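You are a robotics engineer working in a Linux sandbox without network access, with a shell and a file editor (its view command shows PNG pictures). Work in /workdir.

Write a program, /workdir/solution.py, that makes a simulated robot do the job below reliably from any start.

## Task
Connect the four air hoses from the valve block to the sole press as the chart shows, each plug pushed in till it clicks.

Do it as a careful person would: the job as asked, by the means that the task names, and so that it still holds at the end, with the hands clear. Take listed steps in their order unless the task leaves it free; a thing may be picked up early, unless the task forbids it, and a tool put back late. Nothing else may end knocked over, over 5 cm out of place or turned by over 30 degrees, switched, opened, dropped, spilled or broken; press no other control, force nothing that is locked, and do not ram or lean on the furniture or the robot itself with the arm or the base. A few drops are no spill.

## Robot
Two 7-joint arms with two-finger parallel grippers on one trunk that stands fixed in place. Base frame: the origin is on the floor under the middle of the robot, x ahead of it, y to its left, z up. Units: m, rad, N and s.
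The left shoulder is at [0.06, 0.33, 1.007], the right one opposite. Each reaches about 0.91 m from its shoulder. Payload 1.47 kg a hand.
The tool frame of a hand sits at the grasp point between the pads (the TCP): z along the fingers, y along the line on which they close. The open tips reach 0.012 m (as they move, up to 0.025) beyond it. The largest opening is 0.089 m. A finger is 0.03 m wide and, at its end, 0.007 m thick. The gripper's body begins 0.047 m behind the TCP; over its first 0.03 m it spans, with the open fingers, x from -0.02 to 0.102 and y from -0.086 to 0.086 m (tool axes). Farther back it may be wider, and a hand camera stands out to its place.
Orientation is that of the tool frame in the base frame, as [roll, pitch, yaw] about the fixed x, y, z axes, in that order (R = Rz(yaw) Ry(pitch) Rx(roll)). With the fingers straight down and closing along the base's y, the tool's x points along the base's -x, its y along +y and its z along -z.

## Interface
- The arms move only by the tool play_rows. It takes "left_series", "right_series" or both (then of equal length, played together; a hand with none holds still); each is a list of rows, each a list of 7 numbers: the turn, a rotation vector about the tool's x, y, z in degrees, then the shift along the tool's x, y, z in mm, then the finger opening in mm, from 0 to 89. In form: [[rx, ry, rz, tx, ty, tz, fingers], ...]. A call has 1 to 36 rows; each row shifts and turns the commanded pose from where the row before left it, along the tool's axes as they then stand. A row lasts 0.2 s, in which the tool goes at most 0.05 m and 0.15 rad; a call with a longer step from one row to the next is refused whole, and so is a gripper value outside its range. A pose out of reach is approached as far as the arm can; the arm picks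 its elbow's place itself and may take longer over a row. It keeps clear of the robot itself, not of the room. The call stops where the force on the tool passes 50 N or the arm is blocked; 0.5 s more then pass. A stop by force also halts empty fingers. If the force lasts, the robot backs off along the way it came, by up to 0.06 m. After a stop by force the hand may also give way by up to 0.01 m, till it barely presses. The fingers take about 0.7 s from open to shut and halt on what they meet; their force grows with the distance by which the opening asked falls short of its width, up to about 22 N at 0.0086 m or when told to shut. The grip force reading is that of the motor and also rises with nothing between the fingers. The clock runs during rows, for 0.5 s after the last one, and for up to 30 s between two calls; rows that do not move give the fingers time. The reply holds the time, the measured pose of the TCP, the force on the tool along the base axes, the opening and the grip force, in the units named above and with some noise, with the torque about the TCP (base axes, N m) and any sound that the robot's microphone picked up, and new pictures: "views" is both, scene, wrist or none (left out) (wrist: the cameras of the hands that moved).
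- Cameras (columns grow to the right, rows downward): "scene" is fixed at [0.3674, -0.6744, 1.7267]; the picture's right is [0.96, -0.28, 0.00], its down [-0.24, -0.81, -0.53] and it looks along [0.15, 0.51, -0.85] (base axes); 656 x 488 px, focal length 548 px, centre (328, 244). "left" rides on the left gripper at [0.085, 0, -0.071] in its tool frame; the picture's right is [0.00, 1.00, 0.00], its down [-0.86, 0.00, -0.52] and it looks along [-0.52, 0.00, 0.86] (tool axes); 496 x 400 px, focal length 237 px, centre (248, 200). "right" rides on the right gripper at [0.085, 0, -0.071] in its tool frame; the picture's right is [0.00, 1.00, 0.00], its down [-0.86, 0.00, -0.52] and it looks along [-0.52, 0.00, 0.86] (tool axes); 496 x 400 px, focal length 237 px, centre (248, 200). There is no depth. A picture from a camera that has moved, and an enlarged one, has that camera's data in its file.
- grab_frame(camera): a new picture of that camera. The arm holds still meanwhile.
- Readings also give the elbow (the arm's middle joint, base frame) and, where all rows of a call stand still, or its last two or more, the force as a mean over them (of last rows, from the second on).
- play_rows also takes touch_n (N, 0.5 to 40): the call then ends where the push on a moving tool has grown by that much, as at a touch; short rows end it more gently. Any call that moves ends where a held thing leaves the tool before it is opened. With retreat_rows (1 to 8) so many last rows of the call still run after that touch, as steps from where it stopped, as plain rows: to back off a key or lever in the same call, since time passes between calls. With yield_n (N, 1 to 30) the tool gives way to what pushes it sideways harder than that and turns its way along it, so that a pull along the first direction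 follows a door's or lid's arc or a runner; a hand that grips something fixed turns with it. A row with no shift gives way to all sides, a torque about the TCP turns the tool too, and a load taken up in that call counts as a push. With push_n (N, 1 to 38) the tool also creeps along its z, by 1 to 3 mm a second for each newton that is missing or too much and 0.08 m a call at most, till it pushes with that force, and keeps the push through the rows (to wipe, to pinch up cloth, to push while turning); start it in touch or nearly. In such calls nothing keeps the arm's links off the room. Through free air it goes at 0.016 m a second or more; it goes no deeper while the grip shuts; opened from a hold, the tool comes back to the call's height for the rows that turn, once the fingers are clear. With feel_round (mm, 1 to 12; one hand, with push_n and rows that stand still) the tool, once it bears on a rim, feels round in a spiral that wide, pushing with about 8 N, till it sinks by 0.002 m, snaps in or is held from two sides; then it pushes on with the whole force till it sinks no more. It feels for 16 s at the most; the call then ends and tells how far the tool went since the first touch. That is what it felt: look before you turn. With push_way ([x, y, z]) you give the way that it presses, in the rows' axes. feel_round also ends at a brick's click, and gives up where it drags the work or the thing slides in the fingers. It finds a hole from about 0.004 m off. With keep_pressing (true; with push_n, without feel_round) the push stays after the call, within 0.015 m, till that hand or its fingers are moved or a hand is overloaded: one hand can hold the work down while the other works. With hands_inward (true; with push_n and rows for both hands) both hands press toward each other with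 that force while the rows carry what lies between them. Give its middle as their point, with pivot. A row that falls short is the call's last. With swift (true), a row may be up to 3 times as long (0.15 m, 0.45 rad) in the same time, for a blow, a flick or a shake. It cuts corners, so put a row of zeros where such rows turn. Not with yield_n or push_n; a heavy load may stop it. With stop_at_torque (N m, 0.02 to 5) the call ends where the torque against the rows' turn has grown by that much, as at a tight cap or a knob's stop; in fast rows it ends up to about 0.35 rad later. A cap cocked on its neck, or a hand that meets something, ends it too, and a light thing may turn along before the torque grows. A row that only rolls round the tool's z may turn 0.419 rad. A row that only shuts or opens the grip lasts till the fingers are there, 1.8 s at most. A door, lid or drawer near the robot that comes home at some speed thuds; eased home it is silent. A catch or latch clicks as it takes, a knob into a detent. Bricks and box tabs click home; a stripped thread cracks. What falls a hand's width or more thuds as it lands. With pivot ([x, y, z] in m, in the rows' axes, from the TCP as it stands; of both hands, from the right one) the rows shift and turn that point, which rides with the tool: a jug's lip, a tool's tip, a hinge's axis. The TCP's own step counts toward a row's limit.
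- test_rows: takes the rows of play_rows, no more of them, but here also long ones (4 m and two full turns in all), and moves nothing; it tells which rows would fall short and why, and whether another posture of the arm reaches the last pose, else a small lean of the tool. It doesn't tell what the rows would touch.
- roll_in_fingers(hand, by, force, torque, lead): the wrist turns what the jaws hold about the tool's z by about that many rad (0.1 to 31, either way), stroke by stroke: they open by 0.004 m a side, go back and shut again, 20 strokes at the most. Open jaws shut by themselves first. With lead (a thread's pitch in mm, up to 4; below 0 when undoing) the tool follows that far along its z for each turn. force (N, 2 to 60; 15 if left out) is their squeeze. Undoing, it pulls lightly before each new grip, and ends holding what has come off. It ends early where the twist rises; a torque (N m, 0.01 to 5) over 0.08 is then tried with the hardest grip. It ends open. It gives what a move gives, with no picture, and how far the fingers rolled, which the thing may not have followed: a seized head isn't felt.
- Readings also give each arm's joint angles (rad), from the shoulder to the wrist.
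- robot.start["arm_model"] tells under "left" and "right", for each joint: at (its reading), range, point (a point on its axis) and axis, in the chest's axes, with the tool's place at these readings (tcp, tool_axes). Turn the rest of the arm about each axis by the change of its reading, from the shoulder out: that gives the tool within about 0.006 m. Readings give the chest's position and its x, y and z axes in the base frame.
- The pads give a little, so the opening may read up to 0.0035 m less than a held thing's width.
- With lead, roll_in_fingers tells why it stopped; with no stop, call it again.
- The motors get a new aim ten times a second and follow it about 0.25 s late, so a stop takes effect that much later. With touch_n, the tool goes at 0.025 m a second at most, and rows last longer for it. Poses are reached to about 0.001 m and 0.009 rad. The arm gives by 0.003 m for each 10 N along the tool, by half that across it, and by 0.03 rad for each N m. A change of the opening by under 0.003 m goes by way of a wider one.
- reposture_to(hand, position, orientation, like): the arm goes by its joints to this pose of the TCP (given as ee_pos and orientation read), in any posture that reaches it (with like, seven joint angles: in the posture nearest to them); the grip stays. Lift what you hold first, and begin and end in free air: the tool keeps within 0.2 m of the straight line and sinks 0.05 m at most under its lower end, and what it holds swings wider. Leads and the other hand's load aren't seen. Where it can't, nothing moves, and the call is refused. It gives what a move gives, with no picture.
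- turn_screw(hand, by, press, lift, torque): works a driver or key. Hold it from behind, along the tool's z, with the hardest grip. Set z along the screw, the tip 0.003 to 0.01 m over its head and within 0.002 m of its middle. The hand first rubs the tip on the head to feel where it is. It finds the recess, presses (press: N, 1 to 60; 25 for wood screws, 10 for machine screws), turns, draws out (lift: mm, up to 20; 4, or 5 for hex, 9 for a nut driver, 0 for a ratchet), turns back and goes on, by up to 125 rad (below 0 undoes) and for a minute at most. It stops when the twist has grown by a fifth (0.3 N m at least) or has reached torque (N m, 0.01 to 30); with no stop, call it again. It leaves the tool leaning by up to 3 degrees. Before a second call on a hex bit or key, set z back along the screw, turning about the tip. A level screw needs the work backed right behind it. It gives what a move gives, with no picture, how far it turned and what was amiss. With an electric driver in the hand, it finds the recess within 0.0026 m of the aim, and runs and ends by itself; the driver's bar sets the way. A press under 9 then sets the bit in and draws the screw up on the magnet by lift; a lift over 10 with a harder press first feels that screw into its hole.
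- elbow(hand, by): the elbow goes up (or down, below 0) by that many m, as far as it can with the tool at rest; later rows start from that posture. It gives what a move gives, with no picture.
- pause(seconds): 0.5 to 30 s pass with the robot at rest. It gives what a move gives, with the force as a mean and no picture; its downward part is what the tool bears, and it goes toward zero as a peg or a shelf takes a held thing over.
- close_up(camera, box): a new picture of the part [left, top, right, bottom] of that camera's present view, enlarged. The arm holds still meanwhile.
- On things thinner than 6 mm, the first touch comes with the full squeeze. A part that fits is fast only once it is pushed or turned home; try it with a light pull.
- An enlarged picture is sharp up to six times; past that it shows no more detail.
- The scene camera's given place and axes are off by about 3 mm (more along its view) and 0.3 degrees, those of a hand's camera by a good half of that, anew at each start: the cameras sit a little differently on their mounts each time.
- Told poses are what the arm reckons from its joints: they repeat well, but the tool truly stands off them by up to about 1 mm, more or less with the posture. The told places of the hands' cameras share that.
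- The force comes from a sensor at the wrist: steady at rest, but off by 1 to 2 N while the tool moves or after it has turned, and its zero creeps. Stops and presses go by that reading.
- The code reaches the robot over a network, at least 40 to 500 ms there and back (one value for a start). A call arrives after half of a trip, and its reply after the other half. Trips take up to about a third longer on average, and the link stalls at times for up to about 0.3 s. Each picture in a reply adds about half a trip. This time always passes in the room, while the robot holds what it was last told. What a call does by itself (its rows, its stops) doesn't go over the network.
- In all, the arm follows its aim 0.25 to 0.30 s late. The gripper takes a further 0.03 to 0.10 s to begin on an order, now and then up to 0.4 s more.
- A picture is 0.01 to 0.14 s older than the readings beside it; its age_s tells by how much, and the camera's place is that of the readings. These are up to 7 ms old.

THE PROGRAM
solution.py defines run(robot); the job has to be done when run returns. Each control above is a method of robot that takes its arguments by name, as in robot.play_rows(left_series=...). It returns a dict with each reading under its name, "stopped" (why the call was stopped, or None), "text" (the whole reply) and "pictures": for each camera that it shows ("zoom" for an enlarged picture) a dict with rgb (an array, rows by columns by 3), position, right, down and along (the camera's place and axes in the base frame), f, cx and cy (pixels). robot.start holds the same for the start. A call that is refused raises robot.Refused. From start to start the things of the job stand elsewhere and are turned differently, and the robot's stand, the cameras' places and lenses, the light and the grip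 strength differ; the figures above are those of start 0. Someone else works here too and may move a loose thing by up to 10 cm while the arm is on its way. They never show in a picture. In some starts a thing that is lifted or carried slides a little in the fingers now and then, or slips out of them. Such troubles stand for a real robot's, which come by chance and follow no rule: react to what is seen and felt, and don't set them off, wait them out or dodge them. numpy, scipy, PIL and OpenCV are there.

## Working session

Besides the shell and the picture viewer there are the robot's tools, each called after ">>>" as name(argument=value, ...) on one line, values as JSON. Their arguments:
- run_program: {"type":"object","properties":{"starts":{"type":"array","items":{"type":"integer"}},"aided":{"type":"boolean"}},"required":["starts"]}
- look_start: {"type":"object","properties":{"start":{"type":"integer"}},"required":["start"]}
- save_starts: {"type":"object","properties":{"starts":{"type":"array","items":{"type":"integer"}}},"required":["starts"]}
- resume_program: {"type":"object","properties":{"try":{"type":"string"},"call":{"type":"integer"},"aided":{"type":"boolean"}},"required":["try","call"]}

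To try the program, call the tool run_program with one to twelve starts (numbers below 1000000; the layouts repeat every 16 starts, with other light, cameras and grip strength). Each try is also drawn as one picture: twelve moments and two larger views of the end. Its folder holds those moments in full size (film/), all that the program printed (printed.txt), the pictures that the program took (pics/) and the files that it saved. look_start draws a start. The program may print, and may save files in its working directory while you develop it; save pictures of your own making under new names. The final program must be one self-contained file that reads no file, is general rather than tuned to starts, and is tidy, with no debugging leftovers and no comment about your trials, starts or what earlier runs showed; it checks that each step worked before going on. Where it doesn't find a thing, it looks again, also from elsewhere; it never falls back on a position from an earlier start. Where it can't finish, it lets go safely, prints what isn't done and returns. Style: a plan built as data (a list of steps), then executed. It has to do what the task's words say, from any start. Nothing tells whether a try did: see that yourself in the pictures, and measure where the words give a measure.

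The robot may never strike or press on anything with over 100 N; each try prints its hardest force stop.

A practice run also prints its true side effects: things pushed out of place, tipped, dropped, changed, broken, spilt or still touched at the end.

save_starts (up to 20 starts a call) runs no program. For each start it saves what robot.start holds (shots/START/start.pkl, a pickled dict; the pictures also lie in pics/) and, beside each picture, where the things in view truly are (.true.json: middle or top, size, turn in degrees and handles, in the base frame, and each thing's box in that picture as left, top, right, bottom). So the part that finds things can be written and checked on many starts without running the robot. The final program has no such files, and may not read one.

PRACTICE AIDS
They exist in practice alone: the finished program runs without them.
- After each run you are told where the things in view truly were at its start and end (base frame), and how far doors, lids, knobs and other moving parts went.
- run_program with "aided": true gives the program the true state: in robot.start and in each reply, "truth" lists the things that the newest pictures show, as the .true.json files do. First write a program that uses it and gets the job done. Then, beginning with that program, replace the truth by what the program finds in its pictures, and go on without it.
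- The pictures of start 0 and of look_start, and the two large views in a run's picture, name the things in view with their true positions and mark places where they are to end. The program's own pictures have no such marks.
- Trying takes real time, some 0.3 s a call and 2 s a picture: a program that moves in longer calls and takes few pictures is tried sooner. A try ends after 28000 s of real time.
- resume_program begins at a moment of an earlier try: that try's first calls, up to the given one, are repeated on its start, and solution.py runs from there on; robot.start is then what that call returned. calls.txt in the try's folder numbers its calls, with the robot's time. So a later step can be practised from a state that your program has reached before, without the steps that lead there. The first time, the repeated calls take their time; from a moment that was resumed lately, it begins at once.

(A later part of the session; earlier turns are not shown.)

```bash
cd /workdir; cat dev/p5_job.py
```

```text
# ---------------------------------------------------------------- the job

Step = namedtuple("Step", "colour port mate")      # mate: the port for the hose's other end

Plug = namedtuple("Plug", "place axes room")       # room: up to the nearest other hose

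TRIES = (8, 12, 15)                                 # for each step, by the end of each round
LIGHT_TOUCH, SNAG, RIM_PUSH, HARDEST_PUSH = 3.0, 6.0, 6.5, 21.0
TUGS = (7.0, 9.0, 12.0)                             # too weak to pull a seated plug out
ON_RIM, FLUSH = 0.0075, 0.0015                      # gaps between a plug's collar and its socket
NUDGES = [(0, 0), (0.0025, 0), (-0.0025, 0), (0, 0.002), (0, -0.002), (0.005, 0), (-0.005, 0)]
ENTRIES = (-0.03, 0.05, -0.04, 0.04)                # from the socket toward the hand


class Job:
    """What the robot knows of the job, and the actions that its steps are made of."""

    def __init__(self, robot):
        self.robot = robot
        self.arms = [Arm(robot, name) for name in HANDS]
        self.bench = None
        self.last_seen = {colour: [] for colour in COLOURS}
        self.tried = {colour: [] for colour in COLOURS}      # (action, how the plug lay)

    # Getting about.

    def nearest_arms(self, point):
        return sorted(self.arms, key=lambda arm: length(arm.shoulder - point))

    def travel(self, arm, postures):
        """Take the first of the postures that the arm can get to without sweeping over the bench."""
        for joints in postures:
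            if self.bench is None or self.bench.arm_gap(arm, np.linspace(arm.joints, joints, 15)[1:]) > 0.03:
                if arm.reposture(joints):
                    return True
        return False

    def withdraw(self, arm):
        """Open the fingers and rise from among the hoses, by another way if one holds the hand."""
        if arm.opening < GRIP_OPENING:
            arm.grip(GRIP_OPENING)
        start, (_, aside, ahead) = arm.aim, arm.aim.axes.T
        flat, inward = ahead * (1, 1, 0), toward(heading(arm.shoulder - start.place))
        ways = [(-ahead, then) for then in (-ahead, UP + flat, -3 * flat, UP + aside, UP - aside)]
        for first, then in ways + [(UP, UP + inward), (UP, UP + aside), (UP, UP - aside)]:
            out = shifted(start, 0.03 * (first + then))
            high = shifted(out, max(0, length(out.place - arm.shoulder) - 0.55) / 2 * inward
                           + max(0, self.bench.level + STAGING + 0.02 - out.place[2]) * UP)
            with contextlib.suppress(Setback):
                if not arm.move(shifted(start, 0.03 * first), out, arm.drawn_in(high), touch=SNAG):
                    return
        raise Setback(f"the {arm.name} hand is caught")

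    def park(self, *arms):
        """Put the hands aside, where their cameras overlook the bench."""
        for arm in arms:
            if self.bench and arm.pose.place[2] < self.bench.level + STAGING - 0.03:
                self.withdraw(arm)
            if arm.opening < WIDE_OPEN:
                arm.grip(WIDE_OPEN)
            out = np.sign(arm.shoulder[1])
            rest = looking(np.array([0.38, out * 0.47, 1.24]), np.array([0.43, out * 0.28, BENCH_GUESS]))
            if length(arm.pose.place - rest.place) > 0.02 and not self.travel(arm, arm.postures(rest)):
                arm.move(Pose((arm.aim.place + rest.place) / 2, arm.aim.axes))
                if not self.travel(arm, arm.postures(rest)):
                    raise Setback(f"the {arm.name} hand finds no way aside")

    def look_from(self, eye, target, span):
        """A picture of target, clear of the fingers, or None if no camera gets to eye."""
        for arm, other in itertools.permutations(self.nearest_arms(target)):
            postures = arm.postures(looking(eye, target, 0.2))
            if postures:
                self.park(other)
                if self.travel(arm, postures):
                    return arm.look(target, span)
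        return None

    # Looking the job over.

    def survey(self):
        """Measure the fixtures and return the chart's rows."""
        self.park(*self.arms)
        views = []
        for arm in self.arms:
            self.calibrate(arm)
            views += [arm.look(), View(arm.first_shot, arm.gains)]
        scene = self.robot.start["pictures"]["scene"]
        views.append(View(scene, grey_gains(scene["rgb"])))
        valves, press = self.find_fixture(VALVE_BLOCK, views), self.find_fixture(SOLE_PRESS, views)
        self.bench = Bench(valves, press)
        middle = (valves.place + press.place) / 2
        for aside, span in ((0.07, 0.8), (0.18, 0.7), (-0.05, 0.7), (0.35, 0.9), (-0.25, 0.9)):
            view = self.look_from(middle + (-0.13, aside, 0.42), middle + (0.3, aside, 0.13), span)
            rows = view and read_chart(view)
            if rows:
                return rows
        raise Setback("the chart can't be read")

    def calibrate(self, arm):
        """Find how the hand's camera sits, holding the open fingers over the light bench top."""
        views = []
        for x, y in ((0.56, 0.4), (0.62, 0.25), (0.5, 0.12), (0.66, 0.45)):
            eye = np.array([x, y * np.sign(arm.shoulder[1]), 1.18])
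            if self.travel(arm, arm.postures(looking(eye, eye + (0.06, 0, -0.44)))):
                views.append(arm.look())
                offset = mount_offset(views)
                if offset is not None:
                    arm.offset = offset
                    break
        self.park(arm)

    def find_fixture(self, fixture, views):
        more = (self.look_from(np.array([0.5, y, 1.2]), np.array([0.65, y, BENCH_GUESS]), 0.8)
                for y in (0.1, -0.2, 0.35, -0.45))
        for view in itertools.chain(views, filter(None, more)):
            rough = spot_fixture(view, fixture, BENCH_GUESS)
            close = rough and self.look_from(rough.place + (-0.09, 0, 0.41), rough.place + 0.06 * UP, 0.47)
            exact = close and measure_fixture(close, fixture, spot_fixture(close, fixture, BENCH_GUESS) or rough)
            if exact:
                return exact
        raise Setback(f"the {fixture['name']} isn't to be seen")

    def loose_plugs(self, view, colour, level):
        """The plugs of this colour in a view, without the sockets and what is seated in them."""
        posts = np.array([port + rise * UP for name, port in self.bench.ports.items() for rise in (-0.01, 0, 0.02)
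                          if (self.bench.plugged.get(name) == colour if rise > 0 else colour == "yellow")])
        return [self.with_room(view, colour, plug) for plug in spot_plugs(view, colour, level)
                if length(plug.place - self.bench.ports["HEEL"]) < 0.75
                and np.all(length(np.cross(posts.reshape(-1, 3) - view.eye, unit(plug.place - view.eye))) > 0.011)]

    def loose_ends(self, colour):
        return 2 - list(self.bench.plugged.values()).count(colour)

    def lying_beside(self, colour):
        return [other for other in COLOURS if other != colour and self.loose_ends(other)]

    def with_room(self, view, colour, plug):
        return Plug(plug.place, plug.axes, room_beside(view, plug, self.lying_beside(colour)))

    def bench_views(self, near, closely):
        """Pictures of the bench from the parked hands; closely, from over each part of it too."""
        front, back = ([placed(self.bench.strip, (x, y, 0)) for y in (0, 0.35, -0.35)] for x in (0, 0.24))
        for spot in near + front + back:
            self.park(*self.arms)
            yield self.nearest_arms(spot)[0].look(spot, 0.5)
        for spot in front + back if closely else ():
            yield self.look_from(spot + (-0.1, 0, 0.44), spot, 0.5)

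    def find_plugs(self, colour, closely=False):
        """The loose plugs of one hose; closely, each is confirmed and measured from nearby."""
        wanted, found, tried = self.loose_ends(colour), [], []
        for view in filter(None, self.bench_views([plug.place for plug in self.last_seen[colour]], closely)):
            for plug in self.loose_plugs(view, colour, self.bench.level + FLAT):
                if view.shows(plug.place, 25) and is_new(plug, tried + found) and len(found) < wanted:
                    tried.append(plug)
                    if closely or self.bench.gap(plug.place) < 0.005:
                        plug = self.examine(colour, plug, view.eye)
                    if plug and is_new(plug, found):
                        found.append(plug)
            if len(found) == wanted:
                break
        self.park(*self.arms)
        self.last_seen[colour] = found
        return found

    def examine(self, colour, rough, eye):
        """The exact pose of a plug that was spotted from eye and may lie higher than it seemed."""
        spot = rough.place + 0.03 * unit(eye - rough.place)
        for over in ((-0.05, 0, 0.33), (-0.18, 0.03, 0.31), (0.04, -0.04, 0.34)):
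            view = self.look_from(spot + over, spot, 0.17)
            plug = view and self.measure_plug(view, colour, rough, (0, 0.04, 0.08, -0.04))
            if plug:
                return plug
        return None

    def measure_plug(self, view, colour, guess, rises=(0, 0.02, -0.02)):
        for rise in rises:
            plugs = self.loose_plugs(view, colour, guess.place[2] + rise)
            for rough in sorted(plugs, key=lambda plug: length(plug.place - guess.place))[:2]:
                plug = fit_plug(view, colour, rough)
                if plug:
                    return self.with_room(view, colour, plug)
        return None

    def inspect(self):
        """Strike the ports off the record in which no plug of the right colour is to be seen."""
        body = np.array([[(0, y, z) for z in np.linspace(0.018, 0.029, 8)] for y in (-0.004, 0, 0.004)])
        for fixture, pose in self.bench.fixtures:
            doubtful = {name: [] for name in fixture["ports"] if name in self.bench.plugged}
            for aside in (0, 0.1, -0.1):
                view = doubtful and self.look_from(pose.place + (-0.27, aside, 0.37), pose.place + 0.08 * UP, 0.45)
                for name, shares in list(doubtful.items()) if view else ():
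                    mask = view.mask(self.bench.plugged[name])
                    shares.append(view.read(mask, self.bench.ports[name] + body).mean(1).max())
                    if shares[-1] > 0.65:
                        del doubtful[name]
            for name, shares in doubtful.items():
                if shares and np.mean(shares) < 0.12:
                    del self.bench.plugged[name]

    # The plan.

    def plan(self, rows):
        """Two steps for each hose, from the press outward, so that no hand reaches over a hose to
        a valve. That end goes first which disturbs the other end less."""
        ports, steps = self.bench.ports, []
        for valve, colour, cylinder in sorted(rows, key=lambda row: length(ports[row[0]] - ports["HEEL"])):
            plugs = self.find_plugs(colour)
            pair = [Step(colour, valve, cylinder), Step(colour, cylinder, valve)]
            steps += sorted(pair, key=lambda step: self.disturbance(step, plugs))
        return steps

    def ends_for(self, step, plugs):
        """The plug for this step, if it is among these, and the place of the hose's other end."""
        lead = self.bench.ports[step.port] - self.bench.ports[step.mate]
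        if len(plugs) == 2:
            tail, head = sorted(plugs, key=lambda plug: plug.place @ lead)
            return head, tail.place
        if plugs and step.mate not in self.bench.plugged and plugs[0].axes[:, 2] @ lead < 0:
            return None, plugs[0].place
        return plugs[0] if plugs else None, self.bench.ports[step.mate]

    def disturbance(self, step, plugs):
        """A drawn tail follows the hose, but one that the springy hose pushes may leave the bench."""
        if len(plugs) < 2:
            return 0
        head, tail = self.ends_for(step, plugs)
        slack = length(head.place - tail) - ARCH_LOSS - length(self.bench.ports[step.port] - tail)
        room = max(0, placed(inverse(self.bench.strip), tail)[0] + 0.1)
        return 10 * max(0, 0.4 * slack - room) + max(0.3 * slack, -slack)

    # Taking a plug and laying it down.

    def approach(self, colour, plug, route, shifts):
        """Bring the open fingers over a plug, looking at it on the way; returns it as it lies now."""
        arm, room = route.arm, 1
        for near, span, leeway in ((False, 0.22, 0.05), (True, 0.11, 0.015)):
            arm.opening = GRIP_OPENING if near else 2 * GRIP_OPENING
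            grasp = self.grasp(colour, plug, route.lean, shifts)
            way = [shifted(grasp, rise * UP) for rise in (LIFT, 0.03)] if near else [lookout_for(arm, grasp)]
            arm.move(*way, still=1)
            before, plug = plug, self.measure_plug(arm.look(plug.place, span), colour, plug)
            if not plug or not lies_alike(plug, before, leeway):
                raise Setback(f"the {colour} plug doesn't lie as it was seen")
            room = min(room, plug.room)
        return plug._replace(room=room)

    def grasp(self, colour, plug, lean, shifts):
        """The grasp for a plug that the hand is on its way to; from here on the fingers feel their way."""
        grasp = self.bench.free_grasp(plug, lean, shifts, least=-0.002)
        if grasp is None:
            raise Setback(f"there is no room for the hand at the {colour} plug")
        return grasp

    def pinch(self, arm, grasp, deeper):
        """Lower the fingers to a grasp, or so much deeper as nothing is in their way, and shut them."""
        arm.settle(shifted(grasp, 0.017 * UP))
        bottom = shifted(arm.aim, -(0.017 + deeper) * UP)
        for _ in range(3):      # a hose or a plug that is touched too early may yet give way
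            touched = arm.move(bottom, step=0.0015, touch=LIGHT_TOUCH)
            if not touched or arm.pose.place[2] < grasp.place[2] + 0.002 - min(0, deeper):
                break
        arm.move(shifted(arm.aim, (0.001 if touched else max(0, deeper) / 3) * UP))
        arm.grip(0)
        if arm.empty:
            raise Setback(f"the {arm.name} fingers shut on nothing")

    def measure_held(self, arm, colour, held, view):
        plug = fit_plug(view, colour, compose(arm.pose, in_pads(held)), held=True)
        seen = plug and compose(inverse(arm.pose), plug)
        return seen if seen and grip_depth(seen) > 0 else in_pads(held)

    def carry(self, arm, colour, poses):
        """Bring a held plug through the poses; where a hose holds the hand back, go back and over it."""
        for tug in TUGS:
            caught = arm.move(*poses, step=0.03, swing=0.12, still=1, touch=tug)
            if not arm.holding:
                raise Setback(f"the {colour} plug slipped out of the fingers")
            if not caught:
                return
            rest = poses[max(0, nearest(poses, arm.aim) - 4):]
            rises = np.minimum(0.05, 0.02 * np.arange(len(rest)))[::-1]
            poses = rest[:1] + [shifted(pose, rise * UP) for pose, rise in zip(rest, rises)]
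        raise Setback(f"the {colour} hose is caught")

    def lay_down(self, arm, poses):
        """Follow the rest of the poses and set down what the hand holds. An empty hand is turned
        fingers down, so that no hose stays lying on it."""
        arm.move(*poses[nearest(poses, arm.aim):], step=0.03, swing=0.12, touch=SNAG)
        if arm.empty:
            arm.move(Pose(arm.aim.place, axes_from(-UP, arm.aim.axes[:, 0])), still=2, touch=SNAG)
        else:
            arm.move(shifted(arm.aim, -(LIFT + 0.002) * UP), step=0.003, touch=LIGHT_TOUCH)

    def set_out(self, routes):
        """The first of the routes to whose beginning its arm gets, or None."""
        return next((route for route in routes if self.travel(route.arm, [route.joints])), None)

    def clutter(self, colour):
        """Points not to lay a plug on: the other hoses on the bench, and where it has lain awkwardly."""
        points = [np.reshape([plug.place for _, plug in self.tried[colour]], (-1, 3))]
        for view in itertools.islice(self.bench_views([], False), 3 * bool(self.lying_beside(colour))):
            points += [view.on_level(np.argwhere(view.mask(other))[:, ::-1], self.bench.level + HOSE_RADIUS)
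                       for other in self.lying_beside(colour)]
        return np.concatenate(points)

    def lay_aside(self, step, plug, tail, shifts=BODY_SHIFTS):
        """Move a plug that is hemmed in to the free strip; tells whether a hand could get at it."""
        lead = self.bench.ports[step.port] - self.bench.ports[step.mate]
        rests = self.bench.rests(plug, tail, lead, self.clutter(step.colour))
        route = self.set_out(self.bench.removals(self.arms, plug, rests, shifts))
        if route:
            plug = self.approach(step.colour, plug, route, shifts)
            deeper = 0.004
            if plug.room < FINGER_ROOM and shifts is BODY_SHIFTS:      # stay above the hose beside it
                deeper = np.clip(plug.place[2] - GRIP_DEPTH - self.bench.level - 1.7 * HOSE_RADIUS, -0.0025, deeper)
            self.pinch(route.arm, self.grasp(step.colour, plug, route.lean, shifts), deeper)
            self.lay_down(route.arm, route.poses)
        return route is not None

    def lift_by_neck(self, step, plug, tail):
        return self.lay_aside(step, plug, tail, NECK_SHIFTS)

    def rake(self, step, plug, tail):
        """Drag a plug away from what it lies against; tells whether a hand could get at it."""
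        route = self.set_out(self.bench.strokes(self.nearest_arms(plug.place), plug))
        if route:
            arm, first, last = route.arm, route.poses[0], route.poses[-1]
            arm.opening = 0
            arm.move(shifted(first, LOOKOUT * UP))
            if arm.move(shifted(first, 0.015 * UP), touch=SNAG):
                raise Setback(f"something lies over the {step.colour} plug")
            arm.move(shifted(first, -0.008 * UP), step=0.0015, touch=LIGHT_TOUCH)
            arm.move(shifted(arm.aim, -0.004 * UP), step=0.0015)
            arm.move(shifted(arm.aim, last.place - first.place), step=0.003, touch=2 * SNAG)
            arm.move(shifted(arm.aim, 0.012 * UP))
        return route is not None

    def draw_out(self, step, plug, tail):
        """Draw a hose to the free strip by a part near its end; tells whether a hand could get at one."""
        bench = self.bench
        lead = bench.ports[step.port] - bench.ports[step.mate]
        middle = np.r_[bench.strip.place[0] + 0.12, tail[1] + 0.5 * lead[1], bench.level + 0.03]
        eyes = (-0.21, 0, 0.42), (-0.08, 0.09, 0.45), (-0.08, -0.09, 0.45)
        views = [self.look_from(middle + eye, middle, 0.7) for eye in eyes]
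        self.park(*self.arms)
        hoses = [trace_hose(views, colour, bench.level) if all(views) else np.zeros((0, 3)) for colour in COLOURS]
        hoses = [points[bench.gap(points) > 0.002] for points in hoses]
        own, others = hoses.pop(COLOURS.index(step.colour)), np.concatenate(hoses)
        handles = []
        for run, handle in hose_handles(own, tail):
            over = others[others[:, 2] > handle.place[2] - 0.015]
            room = length((over - handle.place)[:, :2]).min(initial=0.028)
            repeats = sum(lies_alike(handle, lay, 0.03) for _, lay in self.tried[step.colour])
            handles.append((0.15 * repeats - run - 8 * room, handle))
        for _, handle in best_first(handles)[:8]:
            rests = bench.rests(handle, tail, 0.15 * unit(lead), others)
            route = self.set_out(bench.removals(self.arms, handle, rests, SIDE_SHIFTS))
            if route:
                self.tried[step.colour].append((self.draw_out, handle))
                grasp, route.arm.opening = self.grasp(step.colour, handle, route.lean, SIDE_SHIFTS), GRIP_OPENING
                route.arm.move(shifted(grasp, 0.02 * UP), touch=SNAG)
                self.pinch(route.arm, grasp, 0.006)
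                self.lay_down(route.arm, route.poses)
                return True
        return False

    # Plugging it in.

    def line_up(self, arm, step, held, side, entry):
        """Bring the pin just over the socket, going down so far beside it as entry says.

        Returns the socket's place and the plug's pose in the hand.
        """
        port, views = Pose(self.bench.ports[step.port], np.eye(3)), []
        socket = port.place
        for gap, span in ((HOVER - PIN_LENGTH, 0.15), (0.007, 0.105)):
            if not self.bench.can_seat(seat_for(port.place, held, side), held):
                raise Setback(f"the {step.colour} plug sits badly in the fingers")
            poses = [seat_for(socket + (gap + PIN_LENGTH) * UP, held, side)]
            beside = shifted(poses[0], entry * toward(side))
            if views and entry and self.bench.can_seat(shifted(beside, -0.005 * UP), held):
                poses = [shifted(poses[0], 0.09 * UP), shifted(beside, 0.09 * UP), beside] + poses
            self.carry(arm, step.colour, poses)
            views.append(arm.look(socket + (gap / 2 + 0.012) * UP, span))
            held = self.measure_held(arm, step.colour, held, views[-1])
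            seen, support = fit_shape(views, "brass", socket_outline, port, (0.0006,) * 3 + (1e-4,) * 3,
                                      (0.003, 0.002, 0.0012, 0.0007))
            if support > 0.35 and length(seen.place - port.place) < 0.005:
                socket = seen.place
        return socket, held

    def push(self, arm, seat):
        """Push the plug down, giving way to side forces; tells whether it clicked."""
        arm.move(arm.aim, still=2)
        free, inward, clicks = arm.force, toward(heading(arm.shoulder - seat.place)), arm.heard.count("snap")
        by = -(0.005 if arm.pose.place[2] - seat.place[2] > PIN_LENGTH else 0.003) * UP
        for _ in range(20):
            arm.move(shifted(arm.aim, by), step=0.003, still=2)
            load, short = arm.force - free, arm.pose.place[2] - seat.place[2]
            most, feed = (RIM_PUSH, 0.0015) if short > ON_RIM else (HARDEST_PUSH, 0.0022)
            if arm.heard.count("snap") > clicks or not arm.holding or short < -0.002 or load[2] > most:
                break
            by = np.r_[np.clip(0.00035 * load[:2], -0.001, 0.001), -feed] + 0.27 * feed * inward * (load[2] > 1.5)
        for _ in range(5):
            load = arm.force - free
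            if length(load) > 2.5:
                by = load * (0.0003, 0.0003, 0.0007) - 0.0002 * load[2] * inward
                arm.move(shifted(arm.aim, by), step=0.004, still=2)
        return arm.heard.count("snap") > clicks

    def push_home(self, arm, colour, socket, held, side):
        """Push a lined-up plug in, with a new grip where it stops half way; tells how it ended."""
        for regrips in range(3):
            if self.push(arm, seat_for(socket, held, side)):
                return "home"
            before, held = held, self.measure_held(arm, colour, held, arm.look(socket + 0.015 * UP, 0.1))
            plug = compose(arm.pose, held)
            gap = placed(plug, COLLAR * UP) - socket
            if gap[2] > ON_RIM or length(gap[:2]) > 0.004 or plug.axes[2, 2] > -0.97:
                return "missed"
            if gap[2] < FLUSH:
                return "home"
            if regrips == 2 or regrips and length(held.place - before.place) < 0.002:
                return "jammed"
            arm.grip(GRIP_OPENING)
            socket, held = socket + gap * (1, 1, 0), held_at(np.arccos(held.axes[2, 2]), DEEP_GRIP)
            arm.settle(seat_for(socket + gap[2] * UP, held, side))
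            arm.grip(0)

    def insert(self, arm, step, held, side):
        """After a miss the aim is nudged. A jam is taken for a hose under the plug's collar, so the
        plug then comes in from the side."""
        misses, entries = 0, itertools.cycle(ENTRIES)
        for count in range(len(NUDGES)):
            socket, held = self.line_up(arm, step, held, side, next(entries) if count > min(misses, 2) else 0)
            socket = socket + turn(side * UP) @ np.r_[NUDGES[misses], 0]
            arm.settle(seat_for(socket + (PIN_LENGTH + 0.002) * UP, held, side))
            outcome = self.push_home(arm, step.colour, socket, held, side)
            if outcome == "home":
                return
            misses += outcome == "missed"
            arm.move(shifted(arm.aim, 0.02 * UP), step=0.004)
        raise Setback(f"the {step.colour} plug didn't click into {step.port}")

    def plug_in(self, step, plug, tail):
        """Take a plug to its port and push it home; tells whether a hand could get at it."""
        route = plug.room > FINGER_ROOM and self.set_out(self.bench.best_routes(self.arms, plug, step.port, tail))
        if not route:
            return False
        arm, others = route.arm, [other for other in self.last_seen[step.colour] if other is not plug]
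        plug = self.approach(step.colour, plug, route, SIDE_SHIFTS)
        if plug.room < FINGER_ROOM - 0.002:
            raise Setback(f"another hose lies against the {step.colour} plug")
        lies_flat = abs(plug.axes[2, 2]) < 0.1
        self.pinch(arm, self.grasp(step.colour, plug, route.lean, SIDE_SHIFTS), 0.006 if lies_flat else 0.003)
        if not arm.holding:
            raise Setback(f"the fingers have no good hold of the {step.colour} plug")
        held = compose(inverse(arm.pose), plug)
        way_back = [shifted(arm.aim, 0.001 * UP)]
        try:
            held = self.measure_held(arm, step.colour, held, arm.look(placed(arm.pose, held.place), 0.09))
            carries = self.bench.carries(arm.aim, held, step.port, tail)
            routes = self.bench.routes(arm, [arm.joints], route.lean, carries)
            route = next((route for route in routes if arm.reaches(route.poses)), None)
            if route is None:
                raise Setback(f"the {arm.name} hand can't bring the {step.colour} plug to {step.port}")
            way_back = route.poses[::-1]
            self.carry(arm, step.colour, route.poses)
            self.insert(arm, step, held, route.side)
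        except Exception:
            self.lay_down(arm, way_back)
            raise
        self.bench.plugged[step.port], self.last_seen[step.colour] = step.colour, others
        return True

    # Carrying the plan out.

    def connect(self, step, closely):
        """Plug one end of a hose in, or else move it to where that can be done. Of the ways to do
        so, that comes first which was tried least on the plug as it lies."""
        plug, tail = self.ends_for(step, self.find_plugs(step.colour, closely))
        if not closely:
            return plug and self.plug_in(step, plug, tail)
        actions = [self.plug_in, self.lay_aside, self.lift_by_neck, self.rake] * bool(plug) + [self.draw_out]
        tried = [action for action, lay in self.tried[step.colour] if plug and lies_alike(plug, lay, 0.012)]
        for action in sorted(actions, key=tried.count):
            self.tried[step.colour] += [(action, plug)] * bool(plug)
            if action(step, plug, tail):
                return True
        raise Setback(f"no hand can get at the loose end of the {step.colour} hose")

    def attempt(self, action, *details):
        """Do an action and clear the hands; whatever goes wrong is reported instead of ending the job."""
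        for deed in (lambda: action(*details), lambda: self.park(*self.arms)):
            try:
                deed()
            except Exception as trouble:
                print(f"Setback: {trouble}.")

    def execute(self, steps):
        """Work through the steps, going back to any whose plug has come out; returns those left undone."""
        tries = dict.fromkeys(steps, 0)
        for limit in TRIES:
            while due := [step for step in steps if step.port not in self.bench.plugged and tries[step] < limit]:
                for arm in self.arms:
                    arm.heard = ""
                self.attempt(self.connect, due[0], tries[due[0]] > 0)
                tries[due[0]] += 1
                if any("pop" in arm.heard for arm in self.arms):
                    self.attempt(self.inspect)
            self.attempt(self.inspect)
            if len(self.bench.plugged) == len(steps):
                break
        return [step for step in steps if step.port not in self.bench.plugged]


def run(robot):
    job = Job(robot)
    try:
        steps = job.plan(job.survey())
    except (Setback, robot.Refused) as trouble:
        print(f"No hose is connected: {trouble}.")
        return
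    undone = [f"{step.colour} to {step.port}" for step in job.execute(steps)]
    print(f"Not done: {', '.join(undone)}." if undone else "All four hoses are connected.")
```

```bash
cd /workdir; cat dev/p3_arm.py; cat dev/brief.sh; cat dev/check.sh
```

```text
# ---------------------------------------------------------------- the arms

MOST_ROWS = 36
WRIST, EASY_REACH = 0.25, 0.685     # the wrist lies so far behind the TCP, and at most so far from the shoulder


class Arm:
    """One arm: its kinematics, its moves and its camera."""

    def __init__(self, robot, name):
        self.robot, self.name, self.reply = robot, name, robot.start
        model = robot.start["arm_model"][name]
        chest = Pose(np.array(robot.start["chest position"]), np.array(robot.start["chest axes"]).T)
        tool_x, _, tool_z = np.array(model["tool_axes"]) @ chest.axes.T
        self.model_joints = np.array(model["at"])
        self.model_tool = Pose(placed(chest, model["tcp"]), axes_from(tool_z, tool_x))
        self.pivots = placed(chest, model["point"])
        self.hinges = unit(np.array(model["axis"]) @ chest.axes.T)
        self.low, self.high = np.array(model["range"]).T
        self.shoulder = self.pivots[0]
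        self.aim, self.opening, self.heard = self.pose, WIDE_OPEN, ""
        self.first_shot = robot.start["pictures"][name]
        self.gains, self.offset = grey_gains(self.first_shot["rgb"]), np.zeros(3)

    def reading(self, what):
        return np.array(self.reply[f"{self.name}_{what}"], float)

    @property
    def pose(self):
        return Pose(self.reading("ee_pos"), Rotation.from_euler("xyz", self.reading("orientation")).as_matrix())

    @property
    def joints(self):
        return self.reading("joint angles")

    @property
    def force(self):
        return self.reading("mean force" if f"{self.name}_mean force" in self.reply else "ft_force")

    @property
    def holding(self):
        return self.opening == 0 and self.reading("grip_width") > 2 * FLAT - 0.003

    @property
    def empty(self):
        return self.reading("grip_width") < 0.001

    # Kinematics.

    def forward(self, joints):
        """The tool's pose at these joint angles, with each joint's point and axis."""
        axes, shift = np.eye(3), np.zeros(3)
        pivots, hinges = np.empty((7, 3)), np.empty((7, 3))
        for k, change in enumerate(joints - self.model_joints):
            pivots[k], hinges[k] = axes @ self.pivots[k] + shift, axes @ self.hinges[k]
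            axes = axes @ turn(change * self.hinges[k])
            shift = pivots[k] - axes @ self.pivots[k]
        return compose(Pose(shift, axes), self.model_tool), pivots, hinges

    def solve(self, goal, joints, rounds=40):
        """The joint angles nearest to the given ones that reach goal, or None."""
        for _ in range(rounds):
            pose, pivots, hinges = self.forward(joints)
            miss = np.r_[goal.place - pose.place, 0.3 * turn_vector(goal.axes @ pose.axes.T)]
            if miss @ miss < 1e-6:
                return joints
            slopes = np.hstack([np.cross(hinges, pose.place - pivots), 0.3 * hinges])
            step = slopes @ np.linalg.solve(slopes.T @ slopes + (1e-4 + 0.1 * miss @ miss) * np.eye(6), miss)
            joints = np.clip(joints + step / max(1, np.abs(step).max() / 0.4), self.low + 0.05, self.high - 0.05)
        return None

    def strain(self, joints):
        """How awkward a posture is: joints near their ends, the elbow straight or swung out."""
        spare = np.minimum(joints - self.low, self.high - joints)
        return (np.sum(np.maximum(0, 1 - spare / 0.4) ** 2) * 3 + max(0, 1.2 - joints[3]) ** 2 * 4
                + (np.sin(joints[1]) * np.sin(joints[2])) ** 2 + 0.05 * joints[2] ** 2)

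    def follow(self, joints, poses):
        """The joint angles at each of the poses, or None where the arm can't go smoothly."""
        track = [joints]
        for pose in poses:
            track.append(self.solve(pose, track[-1], 10))
            if track[-1] is None or np.abs(track[-1] - track[-2]).max() > 0.7:
                return None
        return track[1:]

    def drawn_in(self, goal):
        """The goal, moved toward the shoulder where the arm would be stretched."""
        wrist = placed(goal, -WRIST * UP) - self.shoulder
        over = length(wrist[:2]) - np.sqrt(max(0, EASY_REACH ** 2 - wrist[2] ** 2))
        return shifted(goal, -max(0, over) * toward(heading(wrist)))

    def postures(self, goal):
        """The different postures with the elbow up that reach goal, easiest first."""
        wrist = placed(goal, -WRIST * UP) - self.shoulder
        found = []
        for forearm, bend in ((0, 1.3), (-1.6, 1.3), (1.6, 1.3), (0, -0.6)):
            seed = np.array([heading(wrist) * self.hinges[0, 2], 0.3, 0, 1.8, forearm, bend, 0])
            tool, _, hinges = self.forward(seed)
            seed[6] = wrap(turn_vector(goal.axes @ tool.axes.T) @ hinges[6])
            for roll in (seed[6], -2.6 * np.sign(seed[6])):
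                joints = self.solve(goal, np.r_[seed[:6], roll])
                if joints is not None and all(np.abs(joints - other)[4:].max() > 0.8 for other in found):
                    found.append(joints)
        return sorted(found, key=self.strain)

    # Moves.

    def rows(self, poses):
        steps = [compose(inverse(a), b) for a, b in zip([self.aim] + poses, poses)]
        rows = [np.r_[np.degrees(turn_vector(step.axes)), 1000 * step.place, 1000 * self.opening] for step in steps]
        return {f"{self.name}_series": np.array(rows).tolist()}

    def reaches(self, poses):
        some = poses[::-1][::1 + len(poses) // MOST_ROWS][::-1]
        try:
            return "fall short" not in self.robot.test_rows(**self.rows(some))["text"]
        except self.robot.Refused:
            return False

    def move(self, *goals, step=0.025, swing=0.1, still=0, touch=None):
        """Go straight through the goals; with touch, tells whether a touch of that force ended it."""
        poses = subdivide(self.aim, goals, step, swing) + [goals[-1]] * still
        options = {"touch_n": touch} if touch else {}
        for first in range(0, len(poses), MOST_ROWS):
            part = poses[first:first + MOST_ROWS]
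            self.reply = self.robot.play_rows(**self.rows(part), **options)
            self.aim = part[-1]
            self.heard += self.reply.get("heard") or ""
            if self.reply["stopped"] or "out of reach" in self.reply["text"]:
                self.aim = self.pose
                if touch and self.reply["stopped"]:
                    return True
                raise Setback(self.reply["stopped"] or f"the {self.name} hand fell short")
        return False

    def settle(self, goal):
        """Go to goal in free air, and make up for what the joints leave short."""
        self.move(goal, step=0.015, still=1)
        for _ in range(2):
            miss = goal.place - self.pose.place
            if length(miss) > 0.0005:
                self.move(Pose(self.aim.place + miss, goal.axes @ self.pose.axes.T @ self.aim.axes), still=1)

    def grip(self, opening):
        self.opening = opening
        self.move(self.aim, still=2)

    def reposture(self, joints):
        """Go to this posture by the joints; tells whether the robot found a way."""
        goal = self.forward(joints)[0]
        try:
            self.reply = self.robot.reposture_to(
                hand=self.name, position=goal.place.tolist(), like=joints.tolist(),
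                orientation=Rotation.from_matrix(goal.axes).as_euler("xyz").tolist())
        except self.robot.Refused:
            return False
        self.aim = self.pose
        if self.reply["stopped"]:
            raise Setback(self.reply["stopped"])
        return True

    # The camera.

    def look(self, target=None, span=None):
        """A new picture; with target, an enlarged one that is about span wide at that point."""
        if target is None:
            return View(self.robot.grab_frame(camera=self.name)["pictures"][self.name], self.gains, self.offset)
        shot = self.first_shot
        size = np.array(shot["rgb"].shape[1::-1])
        local = (placed(inverse(self.pose), target) - CAMERA_PLACE) @ CAMERA_AXES
        scale = shot["f"] / max(local[2], 0.05)
        half = size / 2 * np.clip(span * scale / size[0], 1 / 6, 1)
        middle = np.clip((shot["cx"], shot["cy"]) + scale * local[:2], half, size - half)
        reply = self.robot.close_up(camera=self.name, box=np.r_[middle - half, middle + half].tolist())
        return View(reply["pictures"]["zoom"], self.gains, self.offset)

#!/bin/bash
# brief.sh RUNGLOB : the notable lines of tries
for d in /workdir/runs/$1*; do echo "== $d"; grep -E "STEP|Setback|REFUSED|HEARD|stopped|False|None$|Not done|All four|No hose|calls|Trace|Error|rake ->|removals|short" $d/trace.txt | grep -vE "None HEARD snap \[\]|as much as was asked.* got  \[\]|plug_in -> False|inspect ->" | cut -c1-${2:-170} | awk '/STEP/{printf "%s %s%s%s ", $1,$4,$5,""; nl=1; next} {if(nl)print ""; nl=0; print}' | head -${3:-40}; done
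#!/bin/bash
for d in /workdir/runs/$1*; do echo "== $(basename $d): snaps $(grep -c 'HEARD.*snap' $d/trace.txt); $(grep 'push_home' $d/trace.txt | awk '{print substr($NF,1,1)}' | tr -d '\n'); steps $(grep -c STEP $d/trace.txt); $(grep 'HEARD' $d/trace.txt | grep -v 'HEARD snap \[' | tr '\n' ' ')"; done
```

```bash
cd /workdir; bash dev/brief.sh 032_start58 200 140
```

```text
== /workdir/runs/032_start58
#27 ('yellow','OUTER', #29 ('yellow','OUTER', 
  #40 t=52 removals -> [R(right c-1.1 l-88 s0), R(right c-1.1 l88 s0), R(right c-0.9 l-70 s0), R(right c-0.9 l70 s0)]
  #53 t=85 lay_down -> None
#57 ('yellow','OUTER', 
  #100 t=178 push -> False
  #119 t=205 push -> False
#124 ('yellow','4', #159 ('blue','TOE', #198 ('blue','3', #199 ('blue','3', 
  #206 t=374 removals -> [R(right c-1.1 l88 s0), R(left c-1.1 l-88 s0), R(right c-1.1 l-88 s0), R(right c-0.9 l70 s0)]
  #219 t=407 lay_down -> None
#223 ('blue','3', #261 ('red','2', #294 ('red','HEEL', #295 ('red','HEEL', 
  #302 t=579 removals -> [R(right c-0.8 l-88 s0), R(right c-0.8 l88 s0), R(left c-0.7 l88 s0), R(left c-0.6 l-88 s0)]
Setback: the right fingers shut on nothing.
#319 ('red','HEEL', 
  #326 t=624 removals -> [R(right c0.7 l70 s0), R(left c0.7 l70 s0), R(right c0.8 l-50 s0), R(right c0.8 l-50 s0)]
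  #339 t=659 lay_down -> None
#343 ('red','HEEL', #384 ('green','1', #419 ('green','INNER', #420 ('green','INNER', 
  #424 t=846 removals -> [R(right c0.0 l-70 s0), R(right c0.0 l-70 s0), R(right c0.0 l88 s0), R(right c0.0 l-50 s0)]
  #435 t=876 lay_down -> None
#439 ('green','INNER', #489 ('red','HEEL', 
  #519 t=1056 removals -> [R(right c-0.4 l88 s0), R(right c-0.3 l-88 s0), R(left c-0.2 l70 s0), R(right c-0.2 l70 s0)]
  #529 t=1094 lay_down -> None
#533 ('red','HEEL', 
  #563 t=1155 removals -> [R(left c-0.9 l88 s0), R(right c-0.9 l88 s0), R(right c-0.9 l-88 s0), R(left c-0.8 l70 s0)]
  #573 t=1190 lay_down -> None
#577 ('red','HEEL', 
  #607 t=1250 removals -> [R(right c-0.9 l-88 s0), R(left c-0.8 l88 s0), R(left c-0.8 l-88 s0), R(right c-0.8 l88 s0)]
  #617 t=1284 lay_down -> None
#621 ('red','HEEL', 
  #624 t=1300 measure_plug red -> None
  #626 t=1304 measure_plug red -> None
  #628 t=1307 measure_plug red -> None
  #658 t=1359 removals -> [R(right c-0.8 l-88 s0), R(left c-0.8 l88 s0), R(left c-0.8 l-88 s0), R(right c-0.8 l88 s0)]
  #667 t=1392 lay_down -> None
#671 ('red','HEEL', 
  #674 t=1408 measure_plug red -> None
  #676 t=1411 measure_plug red -> None
  #678 t=1414 measure_plug red -> None
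  #708 t=1463 removals -> [R(right c-0.8 l88 s0), R(right c-0.8 l-88 s0), R(left c-0.8 l88 s0), R(left c-0.8 l70 s0)]
  #718 t=1497 lay_down -> None
#722 ('red','HEEL', 
  #725 t=1515 measure_plug red -> None
  #727 t=1518 measure_plug red -> None
  #729 t=1522 measure_plug red -> None
  #759 t=1572 removals -> [R(right c-0.8 l-88 s0), R(left c-0.8 l88 s0), R(left c-0.8 l-88 s0), R(right c-0.8 l88 s0)]
  #769 t=1608 lay_down -> None
   #771 play_rows stopped in row 7 (right hand): the force on the tool changed by as much as was asked; the commanded pose now lies on the row's line, as far along as the tool got HEARD pop []
   #775 play_rows None HEARD pop []
#787 ('red','2', #829 ('red','HEEL', 
  #834 t=1773 removals -> [R(left c1.0 l50 s0), R(left c1.3 l50 s0), R(left c1.4 l40 s0), R(left c1.6 l50 s0)]
   #841 play_rows None  ['left hand out of reach, approached as far as the arm can: row 1 (row 1: the arm is stretched; short by 0.005 m and 0.0 rad)']
Setback: the left hand fell short.
   #842 play_rows None  ['left hand out of reach, approached as far as the arm can: row 4 (row 4: the arm is stretched; short by 0.008 m and 0.0 rad)']
   #843 play_rows None  ['left hand out of reach, approached as far as the arm can: row 3 (row 3: the arm is stretched; short by 0.016 m and 0.0 rad)']
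#846 ('red','HEEL', 
  #851 t=1814 removals -> []
  #851 t=1814 lay_aside -> False
  #851 t=1814 rake -> False
  #858 t=1826 draw_out -> False
  #858 t=1826 removals -> [R(left c1.0 l50 s0), R(left c1.3 l50 s0), R(left c1.4 l40 s0), R(left c1.6 l50 s0)]
  #871 t=1856 lay_down -> None
#882 ('red','HEEL', 
  #887 t=1901 removals -> [R(left c1.6 l88 s0), R(left c1.9 l88 s0), R(left c2.2 l88 s0)]
  #899 t=1927 lay_down -> None
#904 ('red','HEEL', 
  #910 t=1950 removals -> [R(left c2.4 l70 s0), R(left c2.7 l70 s0), R(left c3.0 l70 s0)]
   #914 play_rows None  ['left hand out of reach, approached as far as the arm can: row 3 (row 3: the arm is stretched; short by 0.015 m and 0.017 rad)']
Setback: the left hand fell short.
   #915 play_rows None  ['left hand out of reach, approached as far as the arm can: row 1 (row 1: the arm is stretched; short by 0.008 m and 0.0 rad)']
   #916 play_rows None  ['left hand out of reach, approached as far as the arm can: row 1 (row 1: the arm is stretched; short by 0.021 m and 0.0 rad)']
   #917 play_rows None  ['left hand out of reach, approached as far as the arm can: row 1 (row 1: the arm is stretched; short by 0.019 m and 0.0 rad)']
   #918 play_rows None  ['left hand out of reach, approached as far as the arm can: row 1 (row 1: the arm is stretched; short by 0.017 m and 0.0 rad)']
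   #919 play_rows None  ['left hand out of reach, approached as far as the arm can: row 1 (row 1: the arm is stretched; short by 0.016 m and 0.0 rad)']
   #920 play_rows None  ['left hand out of reach, approached as far as the arm can: row 1 (row 1: the arm is stretched; short by 0.012 m and 0.0 rad)']
   #921 play_rows None  ['left hand out of reach, approached as far as the arm can: row 1 (row 1: the arm is stretched; short by 0.01 m and 0.0 rad)']
   #922 play_rows None  ['left hand out of reach, approached as far as the arm can: row 1 (row 1: the arm is stretched; short by 0.01 m and 0.0 rad)']
Setback: the left hand is caught.
#922 ('red','HEEL', 
   #923 play_rows None  ['left hand out of reach, approached as far as the arm can: row 1 (row 1: the arm is stretched; short by 0.01 m and 0.0 rad)']
   #924 play_rows None  ['left hand out of reach, approached as far as the arm can: row 1 (row 1: the arm is stretched; short by 0.022 m and 0.0 rad)']
   #925 play_rows None  ['left hand out of reach, approached as far as the arm can: row 1 (row 1: the arm is stretched; short by 0.02 m and 0.0 rad)']
   #926 play_rows None  ['left hand out of reach, approached as far as the arm can: row 1 (row 1: the arm is stretched; short by 0.018 m and 0.0 rad)']
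   #927 play_rows None  ['left hand out of reach, approached as far as the arm can: row 1 (row 1: the arm is stretched; short by 0.017 m and 0.0 rad)']
   #928 play_rows None  ['left hand out of reach, approached as far as the arm can: row 1 (row 1: the arm is stretched; short by 0.015 m and 0.0 rad)']
   #929 play_rows None  ['left hand out of reach, approached as far as the arm can: row 1 (row 1: the arm is stretched; short by 0.013 m and 0.0 rad)']
   #930 play_rows None  ['left hand out of reach, approached as far as the arm can: row 1 (row 1: the arm is stretched; short by 0.011 m and 0.0 rad)']
Setback: the left hand is caught.
   #931 play_rows None  ['left hand out of reach, approached as far as the arm can: row 1 (row 1: the arm is stretched; short by 0.011 m and 0.0 rad)']
   #932 play_rows None  ['left hand out of reach, approached as far as the arm can: row 1 (row 1: the arm is stretched; short by 0.007 m and 0.0 rad)']
   #933 play_rows None  ['left hand out of reach, approached as far as the arm can: row 1 (row 1: the arm is stretched; short by 0.019 m and 0.0 rad)']
   #934 play_rows None  ['left hand out of reach, approached as far as the arm can: row 1 (row 1: the arm is stretched; short by 0.018 m and 0.0 rad)']
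   #935 play_rows None  ['left hand out of reach, approached as far as the arm can: row 1 (row 1: the arm is stretched; short by 0.017 m and 0.0 rad)']
   #936 play_rows None  ['left hand out of reach, approached as far as the arm can: row 1 (row 1: the arm is stretched; short by 0.015 m and 0.0 rad)']
   #937 play_rows None  ['left hand out of reach, approached as far as the arm can: row 1 (row 1: the arm is stretched; short by 0.012 m and 0.0 rad)']
   #938 play_rows None  ['left hand out of reach, approached as far as the arm can: row 1 (row 1: the arm is stretched; short by 0.011 m and 0.0 rad)']
Setback: the left hand is caught.
Not done: red to HEEL.
calls 945 clock 2002.1 real 1687
```

```bash
cd /workdir; sed -n '/#343 STEP/,/#533 STEP/p' runs/032_start58/trace.txt | cut -c1-220 | head -150; cat dev/multi.py; ls runs/032_start58 | head -20
```

```text
"""multi.py RUN:n,n-m RUN:... [cols=4] [s=.8] : montage over several runs"""
import sys,glob
sys.path.insert(0,'/workdir/dev')
from t_vis import *
opt=dict(a.split('=') for a in sys.argv[1:] if '=' in a)
ims=[]
for a in sys.argv[1:]:
    if '=' in a: continue
    r,sel=a.split(':'); run='/workdir/runs/'+r.replace('_','_start') if 'start' not in r else '/workdir/runs/'+r
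    P=pics(run)
    for s in sel.split(','):
        if s.endswith('+'): ns=[min(n for n in P if n>=int(s[:-1]))]
        elif s.endswith('<'): ns=[max(n for n in P if n<=int(s[:-1]))]
        else:
            lo,_,hi=s.partition('-'); ns=[n for n in sorted(P) if int(lo)<=n<=int(hi or lo)]
        for n in ns:
            im=(255*(cv2.imread(P[n])/255.)**float(opt.get('g',.8))).astype(np.uint8); t='%s:%d'%(r.split('_')[1],n)
            cv2.putText(im,t,(4,22),0,.8,(0,0,0),4);cv2.putText(im,t,(4,22),0,.8,(0,255,255),2); ims.append(cv2.resize(im,(496,400)))
c=int(opt.get('cols',4));ims+=[ims[0]*0]*(-len(ims)%c)
m=np.vstack([np.hstack(ims[i:i+c]) for i in range(0,len(ims),c)]);s=float(opt.get('s',.8))
cv2.imwrite('/tmp/m.png',cv2.resize(m,None,fx=s,fy=s,interpolation=cv2.INTER_AREA))
calls.txt
film
film.png
log.pkl
pics
printed.txt
solution.py
trace.txt
```

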